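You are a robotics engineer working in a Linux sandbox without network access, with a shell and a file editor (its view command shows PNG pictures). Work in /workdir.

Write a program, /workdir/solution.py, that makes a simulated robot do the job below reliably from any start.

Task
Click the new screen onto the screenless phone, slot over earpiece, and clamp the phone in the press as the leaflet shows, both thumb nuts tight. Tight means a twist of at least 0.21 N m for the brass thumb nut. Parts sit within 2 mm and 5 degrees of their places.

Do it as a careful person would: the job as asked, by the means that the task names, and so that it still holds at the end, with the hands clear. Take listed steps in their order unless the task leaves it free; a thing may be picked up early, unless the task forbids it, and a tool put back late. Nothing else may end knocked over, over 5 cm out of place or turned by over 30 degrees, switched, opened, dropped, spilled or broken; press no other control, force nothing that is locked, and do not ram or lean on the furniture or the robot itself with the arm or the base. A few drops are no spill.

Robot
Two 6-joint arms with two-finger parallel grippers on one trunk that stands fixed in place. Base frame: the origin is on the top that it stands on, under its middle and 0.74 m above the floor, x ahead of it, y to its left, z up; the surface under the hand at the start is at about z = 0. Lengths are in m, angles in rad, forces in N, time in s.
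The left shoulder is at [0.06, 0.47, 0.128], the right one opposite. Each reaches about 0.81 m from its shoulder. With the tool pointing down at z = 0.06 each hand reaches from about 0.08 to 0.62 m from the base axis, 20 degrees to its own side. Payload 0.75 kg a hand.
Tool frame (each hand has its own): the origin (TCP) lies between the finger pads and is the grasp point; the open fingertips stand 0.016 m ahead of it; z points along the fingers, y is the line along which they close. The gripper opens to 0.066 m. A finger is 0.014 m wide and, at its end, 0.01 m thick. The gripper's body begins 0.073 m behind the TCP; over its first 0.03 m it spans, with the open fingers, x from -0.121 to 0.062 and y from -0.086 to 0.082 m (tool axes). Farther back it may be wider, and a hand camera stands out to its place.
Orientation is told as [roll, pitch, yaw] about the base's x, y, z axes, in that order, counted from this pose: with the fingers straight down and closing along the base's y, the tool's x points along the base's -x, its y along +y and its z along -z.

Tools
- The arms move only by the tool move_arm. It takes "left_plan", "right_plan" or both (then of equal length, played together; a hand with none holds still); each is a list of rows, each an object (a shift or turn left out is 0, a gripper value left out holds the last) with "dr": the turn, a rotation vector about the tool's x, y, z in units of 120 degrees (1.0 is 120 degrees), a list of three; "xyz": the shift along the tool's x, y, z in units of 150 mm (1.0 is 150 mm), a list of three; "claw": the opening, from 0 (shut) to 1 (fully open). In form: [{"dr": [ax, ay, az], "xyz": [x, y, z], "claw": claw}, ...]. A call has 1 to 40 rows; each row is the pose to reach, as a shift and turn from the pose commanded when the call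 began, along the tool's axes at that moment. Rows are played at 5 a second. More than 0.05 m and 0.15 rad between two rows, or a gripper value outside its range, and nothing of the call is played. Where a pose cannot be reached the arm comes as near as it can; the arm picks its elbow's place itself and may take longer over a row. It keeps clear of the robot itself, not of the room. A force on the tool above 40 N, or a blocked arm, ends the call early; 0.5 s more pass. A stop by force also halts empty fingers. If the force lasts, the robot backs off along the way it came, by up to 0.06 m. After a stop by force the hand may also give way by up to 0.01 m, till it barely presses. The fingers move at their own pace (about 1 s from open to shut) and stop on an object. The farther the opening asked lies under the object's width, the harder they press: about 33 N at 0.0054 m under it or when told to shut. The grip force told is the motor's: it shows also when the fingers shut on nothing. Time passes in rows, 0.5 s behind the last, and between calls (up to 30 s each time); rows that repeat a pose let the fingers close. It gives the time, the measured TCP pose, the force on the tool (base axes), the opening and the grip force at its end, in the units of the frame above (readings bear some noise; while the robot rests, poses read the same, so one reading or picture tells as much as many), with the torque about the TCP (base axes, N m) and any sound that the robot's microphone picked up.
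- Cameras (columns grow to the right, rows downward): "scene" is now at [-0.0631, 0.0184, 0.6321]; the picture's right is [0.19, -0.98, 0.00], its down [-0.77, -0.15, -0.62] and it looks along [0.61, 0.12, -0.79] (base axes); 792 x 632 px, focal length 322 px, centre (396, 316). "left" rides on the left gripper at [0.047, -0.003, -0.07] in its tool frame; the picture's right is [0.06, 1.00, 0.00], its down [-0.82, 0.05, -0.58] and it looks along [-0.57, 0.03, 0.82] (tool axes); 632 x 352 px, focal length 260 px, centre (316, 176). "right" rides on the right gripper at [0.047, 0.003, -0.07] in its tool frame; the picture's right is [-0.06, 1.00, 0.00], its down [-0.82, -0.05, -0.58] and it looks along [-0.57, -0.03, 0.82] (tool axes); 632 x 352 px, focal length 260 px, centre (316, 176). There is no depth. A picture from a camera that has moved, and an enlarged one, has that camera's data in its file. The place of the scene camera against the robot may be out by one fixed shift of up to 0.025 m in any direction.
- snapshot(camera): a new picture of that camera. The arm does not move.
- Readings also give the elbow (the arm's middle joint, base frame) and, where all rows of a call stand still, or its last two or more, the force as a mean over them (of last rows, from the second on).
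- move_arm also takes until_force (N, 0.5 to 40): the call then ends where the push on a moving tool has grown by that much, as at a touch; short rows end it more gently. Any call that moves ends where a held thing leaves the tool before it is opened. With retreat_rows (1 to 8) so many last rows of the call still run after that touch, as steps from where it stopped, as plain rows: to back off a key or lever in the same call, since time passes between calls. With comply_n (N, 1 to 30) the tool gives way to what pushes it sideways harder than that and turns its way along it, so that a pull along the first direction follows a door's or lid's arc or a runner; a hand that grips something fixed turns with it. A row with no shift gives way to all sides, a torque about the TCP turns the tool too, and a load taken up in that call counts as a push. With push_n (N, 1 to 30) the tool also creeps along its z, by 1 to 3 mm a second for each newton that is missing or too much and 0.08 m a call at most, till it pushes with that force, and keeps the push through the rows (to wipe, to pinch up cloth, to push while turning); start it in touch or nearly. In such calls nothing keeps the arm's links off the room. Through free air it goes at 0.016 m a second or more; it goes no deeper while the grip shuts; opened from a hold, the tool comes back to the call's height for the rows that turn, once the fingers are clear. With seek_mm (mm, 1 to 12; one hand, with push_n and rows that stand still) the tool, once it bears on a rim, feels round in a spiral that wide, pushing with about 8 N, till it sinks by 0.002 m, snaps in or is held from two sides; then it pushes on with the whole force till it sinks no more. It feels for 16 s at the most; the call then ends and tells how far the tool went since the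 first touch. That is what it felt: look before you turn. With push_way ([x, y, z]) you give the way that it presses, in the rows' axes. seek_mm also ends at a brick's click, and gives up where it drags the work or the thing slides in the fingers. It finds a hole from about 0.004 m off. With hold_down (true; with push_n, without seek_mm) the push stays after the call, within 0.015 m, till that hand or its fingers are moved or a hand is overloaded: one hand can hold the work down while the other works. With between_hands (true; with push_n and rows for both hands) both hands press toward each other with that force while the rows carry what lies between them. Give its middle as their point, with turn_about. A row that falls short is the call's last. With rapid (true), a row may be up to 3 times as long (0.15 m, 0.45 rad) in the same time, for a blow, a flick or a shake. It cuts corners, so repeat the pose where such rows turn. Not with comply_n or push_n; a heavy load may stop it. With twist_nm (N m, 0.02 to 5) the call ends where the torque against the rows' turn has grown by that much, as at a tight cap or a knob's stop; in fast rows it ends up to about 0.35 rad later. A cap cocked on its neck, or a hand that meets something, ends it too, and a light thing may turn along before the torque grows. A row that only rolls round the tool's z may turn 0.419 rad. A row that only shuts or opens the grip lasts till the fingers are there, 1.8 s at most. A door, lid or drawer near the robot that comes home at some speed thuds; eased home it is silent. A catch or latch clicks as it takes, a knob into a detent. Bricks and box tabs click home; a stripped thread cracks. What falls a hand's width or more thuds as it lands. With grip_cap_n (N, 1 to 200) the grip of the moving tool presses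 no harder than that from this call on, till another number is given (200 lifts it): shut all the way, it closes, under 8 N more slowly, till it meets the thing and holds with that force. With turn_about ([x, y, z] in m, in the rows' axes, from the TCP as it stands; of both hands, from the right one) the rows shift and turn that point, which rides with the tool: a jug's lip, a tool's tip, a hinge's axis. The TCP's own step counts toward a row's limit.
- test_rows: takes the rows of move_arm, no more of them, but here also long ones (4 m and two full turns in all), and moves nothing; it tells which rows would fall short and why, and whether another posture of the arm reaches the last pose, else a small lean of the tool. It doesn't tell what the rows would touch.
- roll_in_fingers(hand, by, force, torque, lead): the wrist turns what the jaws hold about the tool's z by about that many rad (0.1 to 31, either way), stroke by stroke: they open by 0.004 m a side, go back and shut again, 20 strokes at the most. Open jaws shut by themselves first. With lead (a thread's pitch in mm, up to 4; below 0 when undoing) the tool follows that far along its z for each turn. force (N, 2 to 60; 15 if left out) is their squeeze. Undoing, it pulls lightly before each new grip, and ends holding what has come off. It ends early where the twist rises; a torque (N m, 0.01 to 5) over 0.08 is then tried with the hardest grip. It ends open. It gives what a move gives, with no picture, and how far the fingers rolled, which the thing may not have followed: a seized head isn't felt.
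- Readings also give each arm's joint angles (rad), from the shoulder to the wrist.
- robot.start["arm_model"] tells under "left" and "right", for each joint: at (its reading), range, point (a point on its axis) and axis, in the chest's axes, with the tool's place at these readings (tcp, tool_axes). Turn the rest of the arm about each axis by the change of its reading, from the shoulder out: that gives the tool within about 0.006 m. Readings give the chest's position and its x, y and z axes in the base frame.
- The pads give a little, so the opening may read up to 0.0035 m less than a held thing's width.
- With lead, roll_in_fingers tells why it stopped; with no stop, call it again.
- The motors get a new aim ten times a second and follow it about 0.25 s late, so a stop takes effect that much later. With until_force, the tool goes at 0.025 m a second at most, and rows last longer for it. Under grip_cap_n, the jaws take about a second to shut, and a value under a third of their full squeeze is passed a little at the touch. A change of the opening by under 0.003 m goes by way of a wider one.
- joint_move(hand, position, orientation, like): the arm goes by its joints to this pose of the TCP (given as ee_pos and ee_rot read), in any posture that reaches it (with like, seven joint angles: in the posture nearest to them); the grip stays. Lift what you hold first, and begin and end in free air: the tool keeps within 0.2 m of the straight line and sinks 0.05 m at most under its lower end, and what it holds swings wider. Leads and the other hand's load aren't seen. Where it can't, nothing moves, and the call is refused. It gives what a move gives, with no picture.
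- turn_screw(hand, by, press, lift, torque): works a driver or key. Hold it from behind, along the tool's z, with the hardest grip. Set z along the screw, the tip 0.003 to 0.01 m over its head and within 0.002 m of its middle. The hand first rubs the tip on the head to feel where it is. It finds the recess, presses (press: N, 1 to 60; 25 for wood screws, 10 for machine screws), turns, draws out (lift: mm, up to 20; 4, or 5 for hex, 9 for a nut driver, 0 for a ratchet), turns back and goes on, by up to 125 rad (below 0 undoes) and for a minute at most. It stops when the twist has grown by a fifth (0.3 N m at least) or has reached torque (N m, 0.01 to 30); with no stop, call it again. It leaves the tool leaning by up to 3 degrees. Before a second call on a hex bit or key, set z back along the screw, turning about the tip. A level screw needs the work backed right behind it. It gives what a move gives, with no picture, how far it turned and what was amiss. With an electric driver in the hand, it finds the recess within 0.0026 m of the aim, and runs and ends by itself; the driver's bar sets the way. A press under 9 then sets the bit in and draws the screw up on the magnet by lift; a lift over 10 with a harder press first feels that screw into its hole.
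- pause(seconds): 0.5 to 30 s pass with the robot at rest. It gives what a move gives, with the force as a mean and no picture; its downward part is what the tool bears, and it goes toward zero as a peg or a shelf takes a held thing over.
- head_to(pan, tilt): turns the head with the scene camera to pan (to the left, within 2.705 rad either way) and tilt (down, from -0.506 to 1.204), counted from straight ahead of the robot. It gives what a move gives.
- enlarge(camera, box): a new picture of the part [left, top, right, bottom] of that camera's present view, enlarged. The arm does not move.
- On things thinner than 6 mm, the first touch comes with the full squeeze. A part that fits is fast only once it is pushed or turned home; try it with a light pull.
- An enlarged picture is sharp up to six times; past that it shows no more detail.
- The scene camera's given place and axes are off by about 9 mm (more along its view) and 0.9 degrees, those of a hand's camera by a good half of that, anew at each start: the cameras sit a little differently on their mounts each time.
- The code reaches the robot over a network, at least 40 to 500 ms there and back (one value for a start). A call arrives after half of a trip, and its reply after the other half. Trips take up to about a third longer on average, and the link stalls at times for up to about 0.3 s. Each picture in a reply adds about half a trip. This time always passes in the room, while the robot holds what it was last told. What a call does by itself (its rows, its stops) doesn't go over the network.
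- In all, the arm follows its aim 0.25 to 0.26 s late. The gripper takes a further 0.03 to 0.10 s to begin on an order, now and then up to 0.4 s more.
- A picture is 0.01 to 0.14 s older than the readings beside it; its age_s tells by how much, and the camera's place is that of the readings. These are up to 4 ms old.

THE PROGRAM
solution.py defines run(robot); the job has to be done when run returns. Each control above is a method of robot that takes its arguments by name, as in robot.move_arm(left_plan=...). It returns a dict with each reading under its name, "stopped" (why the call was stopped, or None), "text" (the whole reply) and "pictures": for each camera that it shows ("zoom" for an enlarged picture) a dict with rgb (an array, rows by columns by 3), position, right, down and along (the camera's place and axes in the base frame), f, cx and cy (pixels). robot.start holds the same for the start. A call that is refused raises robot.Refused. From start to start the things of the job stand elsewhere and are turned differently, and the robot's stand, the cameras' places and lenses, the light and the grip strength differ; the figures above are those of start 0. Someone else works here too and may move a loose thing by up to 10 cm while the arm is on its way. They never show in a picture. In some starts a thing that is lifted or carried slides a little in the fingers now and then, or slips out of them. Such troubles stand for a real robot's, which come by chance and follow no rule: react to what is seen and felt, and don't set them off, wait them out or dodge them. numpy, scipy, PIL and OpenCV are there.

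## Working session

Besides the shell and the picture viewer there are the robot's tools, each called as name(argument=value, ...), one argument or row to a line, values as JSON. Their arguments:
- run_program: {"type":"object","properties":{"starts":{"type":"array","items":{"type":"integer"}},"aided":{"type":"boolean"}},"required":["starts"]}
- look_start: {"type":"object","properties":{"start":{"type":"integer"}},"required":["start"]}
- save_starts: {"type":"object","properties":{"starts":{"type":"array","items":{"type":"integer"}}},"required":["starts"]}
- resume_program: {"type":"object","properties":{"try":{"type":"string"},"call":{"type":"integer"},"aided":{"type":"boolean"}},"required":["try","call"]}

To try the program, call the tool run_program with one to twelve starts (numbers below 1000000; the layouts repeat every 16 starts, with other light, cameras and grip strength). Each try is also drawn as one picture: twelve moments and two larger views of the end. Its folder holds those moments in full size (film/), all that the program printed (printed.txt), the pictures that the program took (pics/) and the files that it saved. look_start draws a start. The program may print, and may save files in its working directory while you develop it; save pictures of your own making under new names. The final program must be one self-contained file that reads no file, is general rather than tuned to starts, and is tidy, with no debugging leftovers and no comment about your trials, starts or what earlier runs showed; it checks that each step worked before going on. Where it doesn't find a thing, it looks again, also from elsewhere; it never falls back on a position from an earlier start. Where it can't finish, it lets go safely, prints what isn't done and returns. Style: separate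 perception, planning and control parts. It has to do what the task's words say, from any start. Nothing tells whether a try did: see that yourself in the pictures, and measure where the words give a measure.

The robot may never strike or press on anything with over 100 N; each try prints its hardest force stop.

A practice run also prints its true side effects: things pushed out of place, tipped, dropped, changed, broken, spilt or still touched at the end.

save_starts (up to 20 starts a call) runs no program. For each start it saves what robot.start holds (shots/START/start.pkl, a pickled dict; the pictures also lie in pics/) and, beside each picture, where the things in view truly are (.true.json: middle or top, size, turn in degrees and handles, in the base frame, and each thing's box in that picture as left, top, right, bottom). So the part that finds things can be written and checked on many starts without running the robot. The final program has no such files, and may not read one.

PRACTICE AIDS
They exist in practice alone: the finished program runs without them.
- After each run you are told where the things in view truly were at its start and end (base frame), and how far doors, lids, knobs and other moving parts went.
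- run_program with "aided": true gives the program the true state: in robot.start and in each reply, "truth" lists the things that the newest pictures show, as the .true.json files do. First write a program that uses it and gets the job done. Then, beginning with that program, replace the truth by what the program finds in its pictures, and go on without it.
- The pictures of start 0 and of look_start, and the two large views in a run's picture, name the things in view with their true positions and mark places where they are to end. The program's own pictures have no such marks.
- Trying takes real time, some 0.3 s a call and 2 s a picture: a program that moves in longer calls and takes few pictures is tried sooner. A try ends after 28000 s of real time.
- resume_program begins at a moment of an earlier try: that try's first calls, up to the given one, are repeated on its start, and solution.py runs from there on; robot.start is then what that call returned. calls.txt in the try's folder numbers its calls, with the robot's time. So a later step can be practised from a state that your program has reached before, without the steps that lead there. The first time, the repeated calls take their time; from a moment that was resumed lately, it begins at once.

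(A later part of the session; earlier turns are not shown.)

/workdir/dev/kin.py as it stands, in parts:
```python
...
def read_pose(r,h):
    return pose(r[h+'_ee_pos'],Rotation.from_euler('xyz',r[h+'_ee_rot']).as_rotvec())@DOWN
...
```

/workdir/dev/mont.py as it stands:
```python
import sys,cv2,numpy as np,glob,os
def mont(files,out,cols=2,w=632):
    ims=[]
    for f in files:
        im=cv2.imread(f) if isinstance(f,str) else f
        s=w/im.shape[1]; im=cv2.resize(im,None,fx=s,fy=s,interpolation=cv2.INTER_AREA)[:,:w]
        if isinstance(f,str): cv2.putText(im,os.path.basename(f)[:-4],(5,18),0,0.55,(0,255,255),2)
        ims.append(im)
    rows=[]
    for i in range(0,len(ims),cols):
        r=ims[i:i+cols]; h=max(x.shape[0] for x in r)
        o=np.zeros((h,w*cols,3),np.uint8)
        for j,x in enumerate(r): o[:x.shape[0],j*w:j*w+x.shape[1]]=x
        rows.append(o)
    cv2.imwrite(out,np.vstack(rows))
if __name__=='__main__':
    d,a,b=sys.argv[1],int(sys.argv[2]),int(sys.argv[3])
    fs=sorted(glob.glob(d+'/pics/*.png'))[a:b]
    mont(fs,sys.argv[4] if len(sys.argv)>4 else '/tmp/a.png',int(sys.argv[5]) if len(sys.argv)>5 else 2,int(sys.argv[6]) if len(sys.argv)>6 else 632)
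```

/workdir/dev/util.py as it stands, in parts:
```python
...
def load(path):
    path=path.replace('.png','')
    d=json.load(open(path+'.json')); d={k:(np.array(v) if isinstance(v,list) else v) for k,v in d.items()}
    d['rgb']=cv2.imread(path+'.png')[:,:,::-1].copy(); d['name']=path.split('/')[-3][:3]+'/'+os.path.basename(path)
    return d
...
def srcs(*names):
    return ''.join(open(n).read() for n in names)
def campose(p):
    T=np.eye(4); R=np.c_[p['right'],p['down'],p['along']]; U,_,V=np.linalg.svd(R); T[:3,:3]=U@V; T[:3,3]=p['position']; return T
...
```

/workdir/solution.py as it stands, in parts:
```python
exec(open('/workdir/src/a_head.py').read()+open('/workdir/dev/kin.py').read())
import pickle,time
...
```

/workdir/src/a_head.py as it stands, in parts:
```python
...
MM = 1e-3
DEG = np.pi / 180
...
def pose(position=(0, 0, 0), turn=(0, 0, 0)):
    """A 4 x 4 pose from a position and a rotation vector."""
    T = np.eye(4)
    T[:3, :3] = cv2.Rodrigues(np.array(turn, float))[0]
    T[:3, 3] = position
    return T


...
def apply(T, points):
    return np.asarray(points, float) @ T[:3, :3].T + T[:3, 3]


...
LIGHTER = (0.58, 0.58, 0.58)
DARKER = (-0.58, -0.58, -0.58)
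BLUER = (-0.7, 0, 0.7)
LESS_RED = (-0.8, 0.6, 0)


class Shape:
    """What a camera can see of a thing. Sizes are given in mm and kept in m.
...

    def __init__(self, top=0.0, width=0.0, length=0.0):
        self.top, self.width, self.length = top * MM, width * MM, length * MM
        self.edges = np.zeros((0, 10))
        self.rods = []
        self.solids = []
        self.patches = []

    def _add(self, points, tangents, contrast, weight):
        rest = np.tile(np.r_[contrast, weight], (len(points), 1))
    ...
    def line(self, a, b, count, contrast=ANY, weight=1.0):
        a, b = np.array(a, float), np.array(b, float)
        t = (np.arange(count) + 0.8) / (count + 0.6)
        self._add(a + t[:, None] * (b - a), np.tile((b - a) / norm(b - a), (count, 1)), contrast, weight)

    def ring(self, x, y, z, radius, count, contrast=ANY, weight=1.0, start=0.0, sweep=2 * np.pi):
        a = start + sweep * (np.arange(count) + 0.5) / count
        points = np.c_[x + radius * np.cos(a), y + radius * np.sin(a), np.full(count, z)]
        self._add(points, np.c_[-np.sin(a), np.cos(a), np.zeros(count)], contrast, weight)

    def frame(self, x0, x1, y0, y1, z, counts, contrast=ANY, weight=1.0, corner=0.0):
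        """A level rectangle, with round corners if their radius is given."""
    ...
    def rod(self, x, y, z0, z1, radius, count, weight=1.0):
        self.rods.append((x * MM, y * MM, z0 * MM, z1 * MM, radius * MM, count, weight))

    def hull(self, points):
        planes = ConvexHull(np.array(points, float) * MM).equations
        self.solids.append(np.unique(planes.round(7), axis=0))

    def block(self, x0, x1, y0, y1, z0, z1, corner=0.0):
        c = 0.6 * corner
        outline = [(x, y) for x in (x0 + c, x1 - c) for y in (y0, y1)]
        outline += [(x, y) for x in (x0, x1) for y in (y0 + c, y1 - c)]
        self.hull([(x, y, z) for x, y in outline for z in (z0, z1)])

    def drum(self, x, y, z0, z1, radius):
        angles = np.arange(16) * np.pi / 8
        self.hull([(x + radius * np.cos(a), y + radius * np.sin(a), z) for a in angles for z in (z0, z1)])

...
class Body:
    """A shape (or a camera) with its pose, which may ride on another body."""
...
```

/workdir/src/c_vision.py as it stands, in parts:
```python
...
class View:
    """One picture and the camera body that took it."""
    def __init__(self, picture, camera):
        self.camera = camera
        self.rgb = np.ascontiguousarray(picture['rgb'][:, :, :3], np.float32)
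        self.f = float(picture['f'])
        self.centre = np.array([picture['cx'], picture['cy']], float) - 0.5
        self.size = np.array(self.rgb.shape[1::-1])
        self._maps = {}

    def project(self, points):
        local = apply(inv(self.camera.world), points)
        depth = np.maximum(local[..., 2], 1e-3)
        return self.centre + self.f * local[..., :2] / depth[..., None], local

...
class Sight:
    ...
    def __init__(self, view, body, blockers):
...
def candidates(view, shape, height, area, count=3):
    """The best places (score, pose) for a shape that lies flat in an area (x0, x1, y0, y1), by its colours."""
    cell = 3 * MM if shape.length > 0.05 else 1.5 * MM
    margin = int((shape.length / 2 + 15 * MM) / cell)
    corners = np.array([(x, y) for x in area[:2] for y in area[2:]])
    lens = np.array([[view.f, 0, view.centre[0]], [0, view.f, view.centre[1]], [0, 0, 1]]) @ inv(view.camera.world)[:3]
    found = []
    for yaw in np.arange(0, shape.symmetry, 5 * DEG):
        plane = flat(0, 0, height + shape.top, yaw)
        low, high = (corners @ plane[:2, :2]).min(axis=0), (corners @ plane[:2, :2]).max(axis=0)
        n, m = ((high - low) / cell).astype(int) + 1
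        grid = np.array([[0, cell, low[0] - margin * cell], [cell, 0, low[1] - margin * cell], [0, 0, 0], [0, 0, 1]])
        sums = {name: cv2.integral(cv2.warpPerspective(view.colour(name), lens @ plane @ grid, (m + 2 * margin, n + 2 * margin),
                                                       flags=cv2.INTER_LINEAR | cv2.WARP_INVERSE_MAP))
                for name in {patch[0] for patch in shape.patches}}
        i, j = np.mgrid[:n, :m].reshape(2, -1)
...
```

```bash
cd /workdir; cat > src/b_shapes.py <<'EOF'
STUD_X, STUD_TOP, PRESS_TOP, RIB_TOP = 84 * MM, 61 * MM, 14 * MM, 14 * MM
THREAD_PITCH_MM = 1.25
FINGER_TIP = np.array([4.0, 0, 15.8]) * MM
FULL_GAP = 66 * MM


def surround(colour, half_length, half_width, weight):
    """Patches that ask for another colour all round a rectangle."""
    x, y = half_length, half_width
    boxes = [(-x, x, y + 5, y + 9), (-x, x, -y - 9, -y - 5), (x + 5, x + 9, -y, y), (-x - 9, -x - 5, -y, y)]
    return [(colour, -weight / 4, *box) for box in boxes]


def press_shape():
    x, y = 111.65, 45.25
    s = Shape(2 * x, 2 * y, 14)
    s.frame(-x, x, -y, y, 13.3, (30, 14))
    s.frame(-x, x, -y, y, 0.5, (14, 6), weight=0.3)
    s.block(-x, x, -y, y, 0, 13.3)
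    for k in (-1, 1):
        s.line((k * 133.5, -11.7, 5.5), (k * 133.5, 11.7, 5.5), 5)
        for j in (-1, 1):
            s.line((k * x, j * 11.7, 5.5), (k * 133.5, j * 11.7, 5.5), 4)
        s.ring(k * 124, 0, 8.8, 4.5, 10, weight=0.5)
        s.block(k * x, k * 133.5, -11.7, 11.7, 0, 5.4)
        s.rod(k * 84, 0, 15, 58.8, 3.9, 16)
        s.ring(k * 84, 0, 13.8, 3.9, 12)
        s.ring(k * 84, 0, 43.6, 3.9, 12, weight=0.5)
        s.ring(k * 84, 0, 60.8, 2.9, 12)
        s.drum(k * 84, 0, 13.8, 58.8, 3.9)
    s.patches = [('grey', 1, -108, 108, -42, 42)] + surround('grey', 111, 45, 0.9)
    return s


def mould_shape():
    x, y, floor, wall = 96.9, 25.9, 7.7, 11.8
    s = Shape(2 * x, 2 * y, 8)
    s.block(-x, x, -y, y, 0, floor)
    for k in (-1, 1):
        s.ring(k * 84, 0, floor, 4.87, 16)
        for z, weight in ((floor, 1), (0.2, 0.4)):
            s.line((k * x, -y, z), (k * x, y, z), 10, weight=weight)
            s.line((-48.8, k * y, z), (48.8, k * y, z), 18, weight=weight)
            for j in (-1, 1):
                s.line((k * 65.7, j * y, z), (k * x, j * y, z), 6, weight=weight)
        for end in (64, 65.7):
            s.line((k * end, -30, wall), (k * end, 30, wall), 8, weight=0.5)
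        s.block(k * 48.8, k * 65.7, -32.8, 32.8, 0, floor)
        s.block(k * 64, k * 65.7, -32.8, 32.8, 0, wall)
        for j in (-1, 1):
            s.line((k * 48.8, j * 32.8, wall), (k * 65.7, j * 32.8, wall), 4)
            s.line((k * 48.8, j * 32.8, 0.2), (k * 65.7, j * 32.8, 0.2), 4, weight=0.4)
            s.line((k * 48.8, j * 31, wall), (k * 64, j * 31, wall), 3, weight=0.4)
            s.line((k * 48.8, j * y, floor), (k * 48.8, j * 30, floor), 2)
            s.block(k * 48.8, k * 65.7, j * 31, j * 32.8, 0, wall)
    s.patches = [('green', 1, -94, 94, -22, 22)] + surround('green', 97, 29, 0.5)
    return s


def slab_shape(x, y, top, colour):
    """The pad or the plate: a slab with a hole for each stud."""
    s = Shape(2 * x, 2 * y, top)
    s.frame(-x, x, -y, y, top - 0.3, (32, 12))
    s.frame(-x, x, -y, y, 0.25, (24, 8), weight=0.4)
    s.block(-x, x, -y, y, 0, top - 0.3)
    for k in (-1, 1):
        s.ring(k * 84, 0, top - 0.3, 4.85, 16)
    s.patches = [(colour, 1, 3 - x, x - 3, 3 - y, y - 3)] + surround(colour, x, y + 3, 0.8)
    return s


def phone_shape():
    """The open phone, with its earpiece toward -x."""
    x, y, floor = 62.45, 29.42, 5.5
    s = Shape(2 * x, 2 * y, floor, symmetry=2 * np.pi)
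    s.frame(-x, x, -y, y, 6.7, (18, 8), LESS_RED, 0.5, corner=7.9)
    s.frame(-58.67, 58.67, -25.58, 25.58, floor, (18, 8), DARKER, 0.7, corner=4.7)
    s.frame(-22.05, 46.1, -20, 20, floor, (16, 10), LIGHTER)
    s.frame(-44.1, -30.1, -14, 14, floor, (4, 8), BLUER)
    s.frame(-56.1, -51.1, -8, 8, floor, (1, 4), LIGHTER)
    s.ring(-53.6, 15, floor, 2.3, 8, LIGHTER)
    s.block(-x, x, -y, y, 0, floor, corner=7.9)
    s.patches = [('brass', 0.6, -42, -32, -12, 12), ('dim', 0.4, -19, 43, -17, 17), ('brass', -0.5, -24, 50, -22, 22),
                 ('brass', -0.3, -58, -50, -20, 20), ('dark', -0.2, -28, -25, -20, 20), ('dark', -0.2, 49, 55, -20, 20)]
    return s


def screen_shape():
    """The screen, with its slot toward -x."""
    x, y, top = 61, 28.13, 2
    s = Shape(2 * x, 2 * y, top, symmetry=2 * np.pi)
    s.frame(-x, x, -y, y, top, (18, 10), DARKER, 0.7, corner=7)
    s.frame(-45.76, 45.76, -25.3, 25.3, top, (20, 12), LIGHTER)
    s.frame(47.8, 57.7, -26.8, -15, top, (3, 3), REDDER)
    s.frame(-54.75, -51.9, -5.5, 5.5, top, (0, 3), LIGHTER)
    s.ring(-53.3, 14.9, top, 1.57, 6, LIGHTER)
    s.block(-x, x, -y, y, 0, top, corner=7)
    s.patches = [('dim', 0.35, -42, 42, -22, 22), ('white', 0.2, -58, -49, -24, -10), ('white', 0.2, 49, 58, -8, 24),
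                 ('green', 0.25, 50, 56, -24, -16), ('green', -0.3, -58, 44, -24, 24), ('white', -0.2, -42, 42, -22, 22)]
    return s


def nut_shape():
    s = Shape(30, 30, 16, symmetry=0)
    s.ring(0, 0, 15.55, 15, 40)
    s.ring(0, 0, 15.55, 4.35, 16)
    s.ring(0, 0, 0.45, 15, 32, weight=0.6)
    s.rod(0, 0, 1.5, 14.5, 15, 4, 0.5)
    s.drum(0, 0, 0.45, 15.55, 15)
    s.patches = [('brass', 1, -10, 10, -10, 10)] + surround('brass', 15, 15, 0.7)
    return s


def finger_shape(k):
    """The finger on the tool's side k (1 or -1), in the tool's axes with the gripper shut."""
    s = Shape()
    s.line((8, -k * 0.13, 15.85), (-0.84, -k * 0.2, 15.72), 10)
    s.line((-0.84, -k * 0.2, 15.72), (-18.88, k * 4.73, -35), 30)
    s.line((8.82, k * 2.0, 15.84), (16.1, k * 17.4, -20), 30)
    s.line((2.4, k * 1.9, -1.3), (7.16, k * 4.15, -25), 12)
    return s


def blade_shape(k):
    """The room that a finger takes, a little widened."""
    s = Shape()
    s.hull([(x, k * y, z) for x, y, z in [(-1.5, -0.8, 16.5), (9.6, -0.8, 16.5), (-1.5, 2.8, 16.5), (9.6, 2.8, 16.5),
                                         (-27, 6, -55), (-27, 28, -55), (24, 6, -55), (24, 30, -55),
                                         (18, 20, -22), (-15, 20, -22)]])
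    s.block(10, 27, k * 3, k * 27, -55, -30)
    s.block(-30, 28, k * 3, k * 45, -75, -55)
    return s


def gripper_shape():
    """The room that the gripper's body takes: rail, housing, camera and wrist."""
    s = Shape()
    s.block(-30, 30, -86, 86, -105, -73)
    s.block(-121, -30, -30, 30, -150, -73)
    s.block(30, 62, -20, 20, -105, -60)
    s.block(-40, 40, -45, 45, -240, -105)
    return s


EOF
python3 - <<'EOF'
import re
s=open('/workdir/src/a_head.py').read()
s=s.replace('''    def __init__(self, top=0.0, width=0.0, length=0.0):
        self.top, self.width, self.length = top * MM, width * MM, length * MM
''','''    def __init__(self, length=0.0, width=0.0, top=0.0, symmetry=np.pi):
        self.length, self.width, self.top = length * MM, width * MM, top * MM
        self.symmetry = symmetry
''').replace('''        self.solids = []
        self.patches = []
''','''        self.solids = []
        self.corners = []
        self.patches = []
''').replace('''        planes = ConvexHull(np.array(points, float) * MM).equations
        self.solids.append(np.unique(planes.round(7), axis=0))
''','''        self.corners.append(np.array(points, float) * MM)
        self.solids.append(np.unique(ConvexHull(self.corners[-1]).equations.round(7), axis=0))
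''').replace("LESS_RED = (-0.8, 0.6, 0)\n","LESS_RED = (-0.8, 0.6, 0)\nREDDER = (1, 0, 0)\n")
open('/workdir/src/a_head.py','w').write(s)
s=open('/workdir/src/c_vision.py').read()
s=s.replace("np.arange(0, shape.symmetry, 5 * DEG)","np.arange(0, max(shape.symmetry, DEG), 5 * DEG)")
open('/workdir/src/c_vision.py','w').write(s)
EOF
for r in 002 003 004; do echo $r; cat runs/${r}_start0/calls.txt | cut -c1-170 | head -40; done; cat dev/base.py
```

```text
002
1 0.1 s enlarge
2 0.2 s enlarge
3 0.3 s enlarge
4 0.4 s enlarge
5 0.5 s enlarge
6 0.6 s enlarge
7 0.7 s enlarge
8 0.8 s enlarge
9 0.9 s enlarge
003
1 0.8 s move_arm
2 1.9 s move_arm
3 3.5 s pause
4 9.1 s pause
5 9.8 s move_arm
6 10.6 s move_arm
7 11.3 s move_arm
8 12.1 s move_arm
9 12.9 s move_arm
10 13.6 s move_arm
11 14.4 s move_arm
12 15.2 s move_arm
13 15.9 s move_arm
14 16.7 s move_arm
15 17.4 s move_arm
16 18.2 s move_arm
17 18.9 s move_arm
18 19.7 s move_arm
19 20.5 s move_arm
20 21.2 s move_arm
21 22.0 s move_arm
22 22.8 s move_arm
23 24.7 s joint_move
24 24.7 s snapshot
25 27.8 s joint_move
26 27.9 s snapshot
27 27.9 s snapshot
28 28.0 s test_rows
004
1 1.1 s joint_move
2 3.3 s joint_move
3 3.4 s snapshot
4 3.5 s enlarge
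5 5.4 s joint_move
6 5.5 s snapshot
7 5.5 s enlarge
8 5.6 s snapshot
9 5.7 s enlarge
10 8.1 s joint_move
11 10.3 s joint_move
12 10.3 s snapshot
13 10.4 s enlarge
14 10.5 s enlarge
15 10.6 s enlarge
16 12.6 s joint_move
17 12.6 s snapshot
18 12.8 s enlarge
19 12.8 s enlarge
20 13.9 s joint_move
21 14.0 s snapshot
22 14.1 s enlarge
23 14.1 s enlarge
24 15.8 s joint_move
25 15.9 s snapshot
26 16.0 s enlarge
27 17.7 s joint_move
28 17.7 s snapshot
29 17.8 s enlarge
30 17.9 s enlarge
31 19.7 s joint_move
32 21.9 s joint_move
33 21.9 s snapshot
34 22.1 s enlarge
35 24.0 s joint_move
36 24.0 s snapshot
37 24.1 s enlarge
38 24.2 s enlarge
39 26.1 s joint_move
40 26.2 s snapshot
import numpy as np, pickle, time
from scipy.spatial.transform import Rotation as Rot
R0=np.diag([-1.,1,-1])
def rpy2R(r): return Rot.from_euler('xyz',r).as_matrix()@R0
def R2rpy(R): return Rot.from_matrix(R@R0).as_euler('xyz')
def proj(pic,P):
    d=np.atleast_2d(P)-pic['position']
    z=d@pic['along']
    return np.c_[pic['cx']+pic['f']*(d@pic['right'])/z, pic['cy']+pic['f']*(d@pic['down'])/z]
def zoom(robot,cam,pic,P,k):
    u,v=proj(pic,P)[0]; H,W=pic['rgb'].shape[:2]
    w,h=W/k,H/k
    l=int(np.clip(u-w/2,0,W-w)); t=int(np.clip(v-h/2,0,H-h))
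    return robot.enlarge(camera=cam,box=[l,t,int(l+w),int(t+h)])['pictures']['zoom']
```

```bash
cd /workdir; cat > /tmp/t1.py <<'EOF'
import sys; sys.path.insert(0,'/workdir/dev')
from util import *
exec(srcs('/workdir/src/a_head.py','/workdir/src/b_shapes.py','/workdir/src/c_vision.py','/workdir/dev/kin.py'))
import itertools
def wire(im,view,body,col,sc):
    for c in body.shape.corners:
        px=view.project(apply(body.world,c))[0]
        h=cv2.convexHull(((px+0.5)*sc).astype(np.int32)); cv2.polylines(im,[h],True,col,1,cv2.LINE_AA)
ims=[]
for st in (0,5):
    s=pickle.load(open(f'/workdir/shots/{st}/start.pkl','rb'))
    p=s['pictures']['scene']; v=View(p,Body('c',local=campose(p)))
    sc=3
    im=cv2.resize(p['rgb'][:,:,::-1].copy(),None,fx=sc,fy=sc,interpolation=cv2.INTER_CUBIC)
    im=np.clip(im.astype(float)**0.6*9,0,255).astype(np.uint8)
    for h in ('left','right'):
        H=Body('h',gripper_shape(),read_pose(s,h)); wire(im,v,H,(0,255,255),sc)
        for k in (-1,1): wire(im,v,Body('f',blade_shape(k),pose((0,k*0.033,0)),H),(0,255,0),sc)
    ims.append(im[100*sc:330*sc,180*sc:700*sc])
cv2.imwrite('/tmp/o.png',np.vstack(ims))
EOF
python3 /tmp/t1.py; ls runs/004_start0/pics/*.png runs/005_start0/pics/*.png runs/006_start0/pics/*.png | wc -l; python3 dev/mont.py runs/004_start0/pics 0 30 /tmp/m.png 6 300
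```

```text
116Traceback (most recent call last):
  File "/workdir/dev/mont.py", line 19, in <module>
    mont(fs,sys.argv[4] if len(sys.argv)>4 else '/tmp/a.png',int(sys.argv[5]) if len(sys.argv)>5 else 2,int(sys.argv[6]) if len(sys.argv)>6 else 632)
    ~~~~^^^^^^^^^^^^^^^^^^^^^^^^^^^^^^^^^^^^^^^^^^^^^^^^^^^^^^^^^^^^^^^^^^^^^^^^^^^^^^^^^^^^^^^^^^^^^^^^^^^^^^^^^^^^^^^^^^^^^^^^^^^^^^^^^^^^^^^^^^^^^
  File "/workdir/dev/mont.py", line 15, in mont
    cv2.imwrite(out,np.vstack(rows))
                    ~~~~~~~~~^^^^^^
    return _nx.concatenate(arrs, 0, dtype=dtype, casting=casting)
           ~~~~~~~~~~~~~~~^^^^^^^^^^^^^^^^^^^^^^^^^^^^^^^^^^^^^^^
ValueError: need at least one array to concatenate
```

View /tmp/o.png

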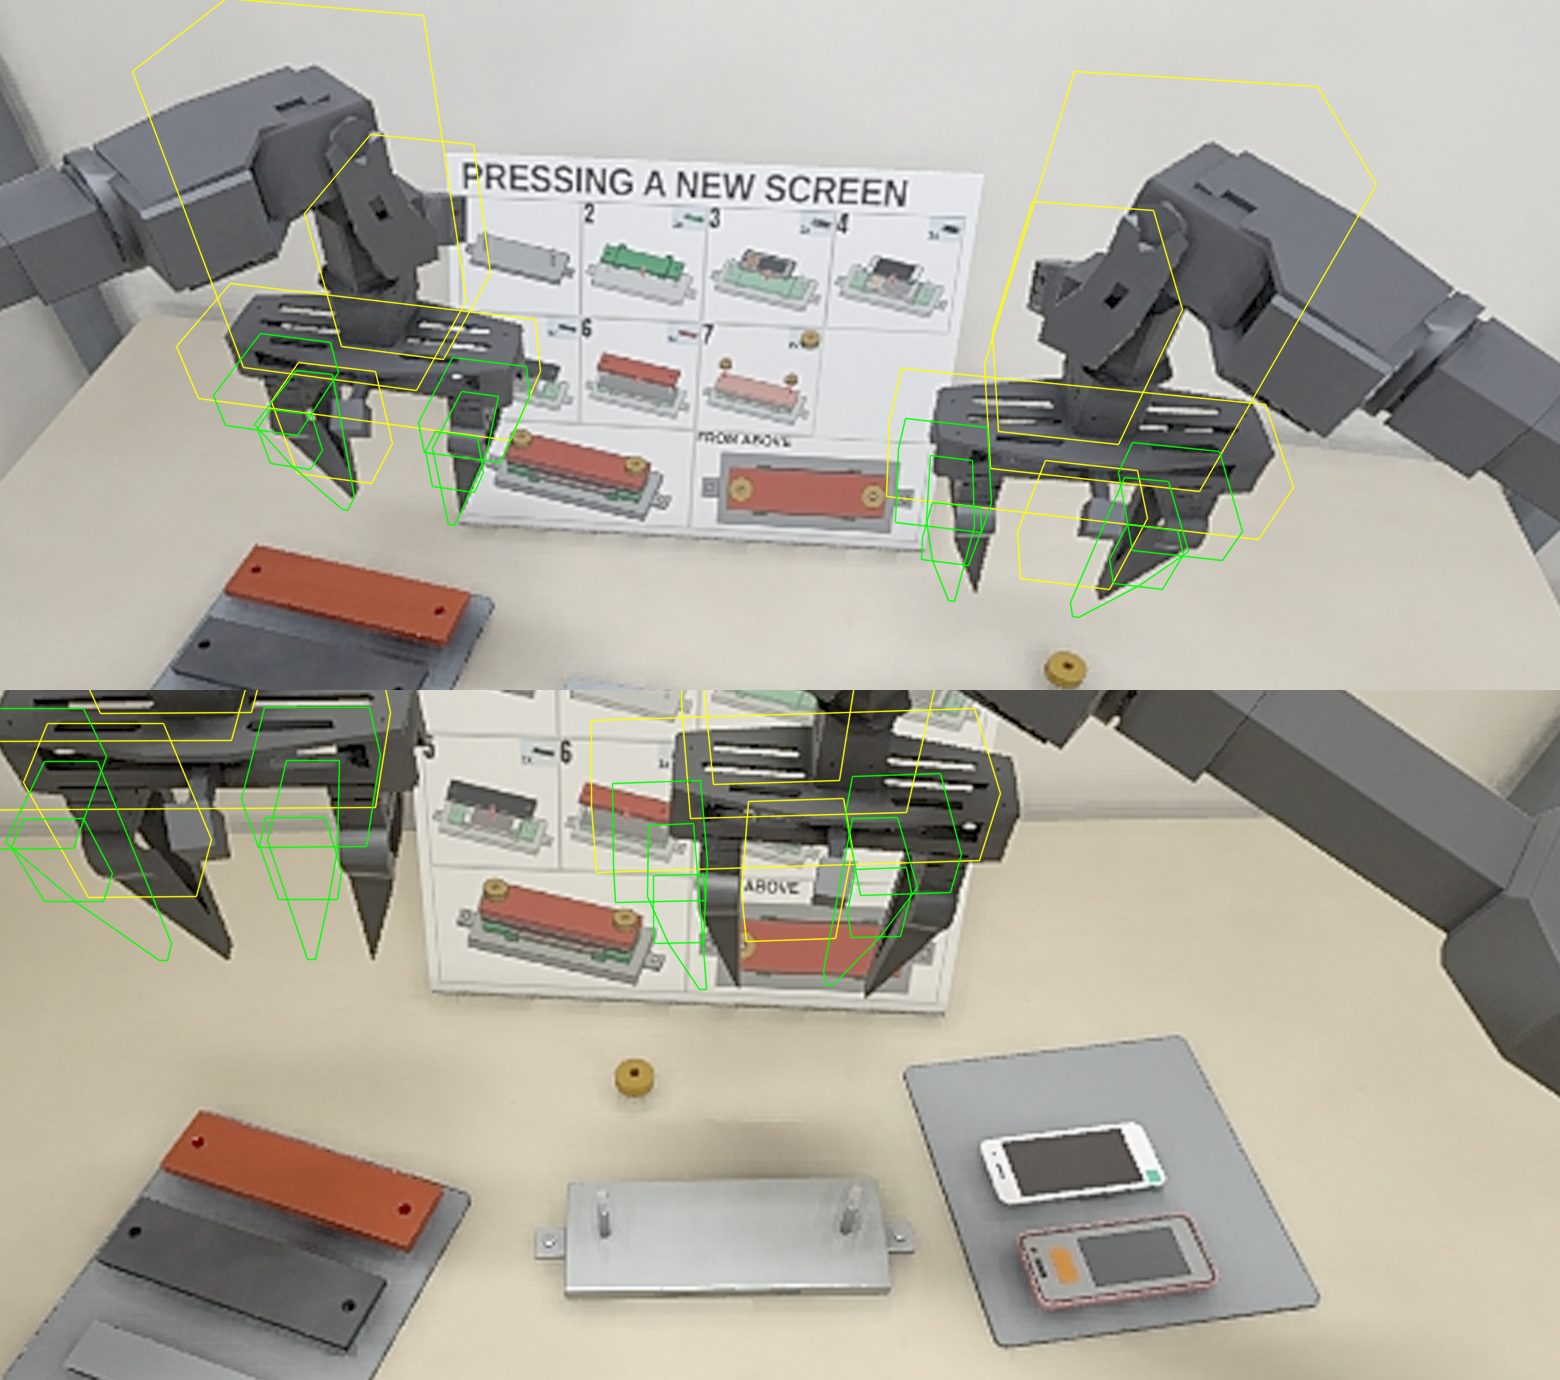

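View /tmp/m.png

```text
The path /tmp/m.png does not exist. Please provide a valid path.
```

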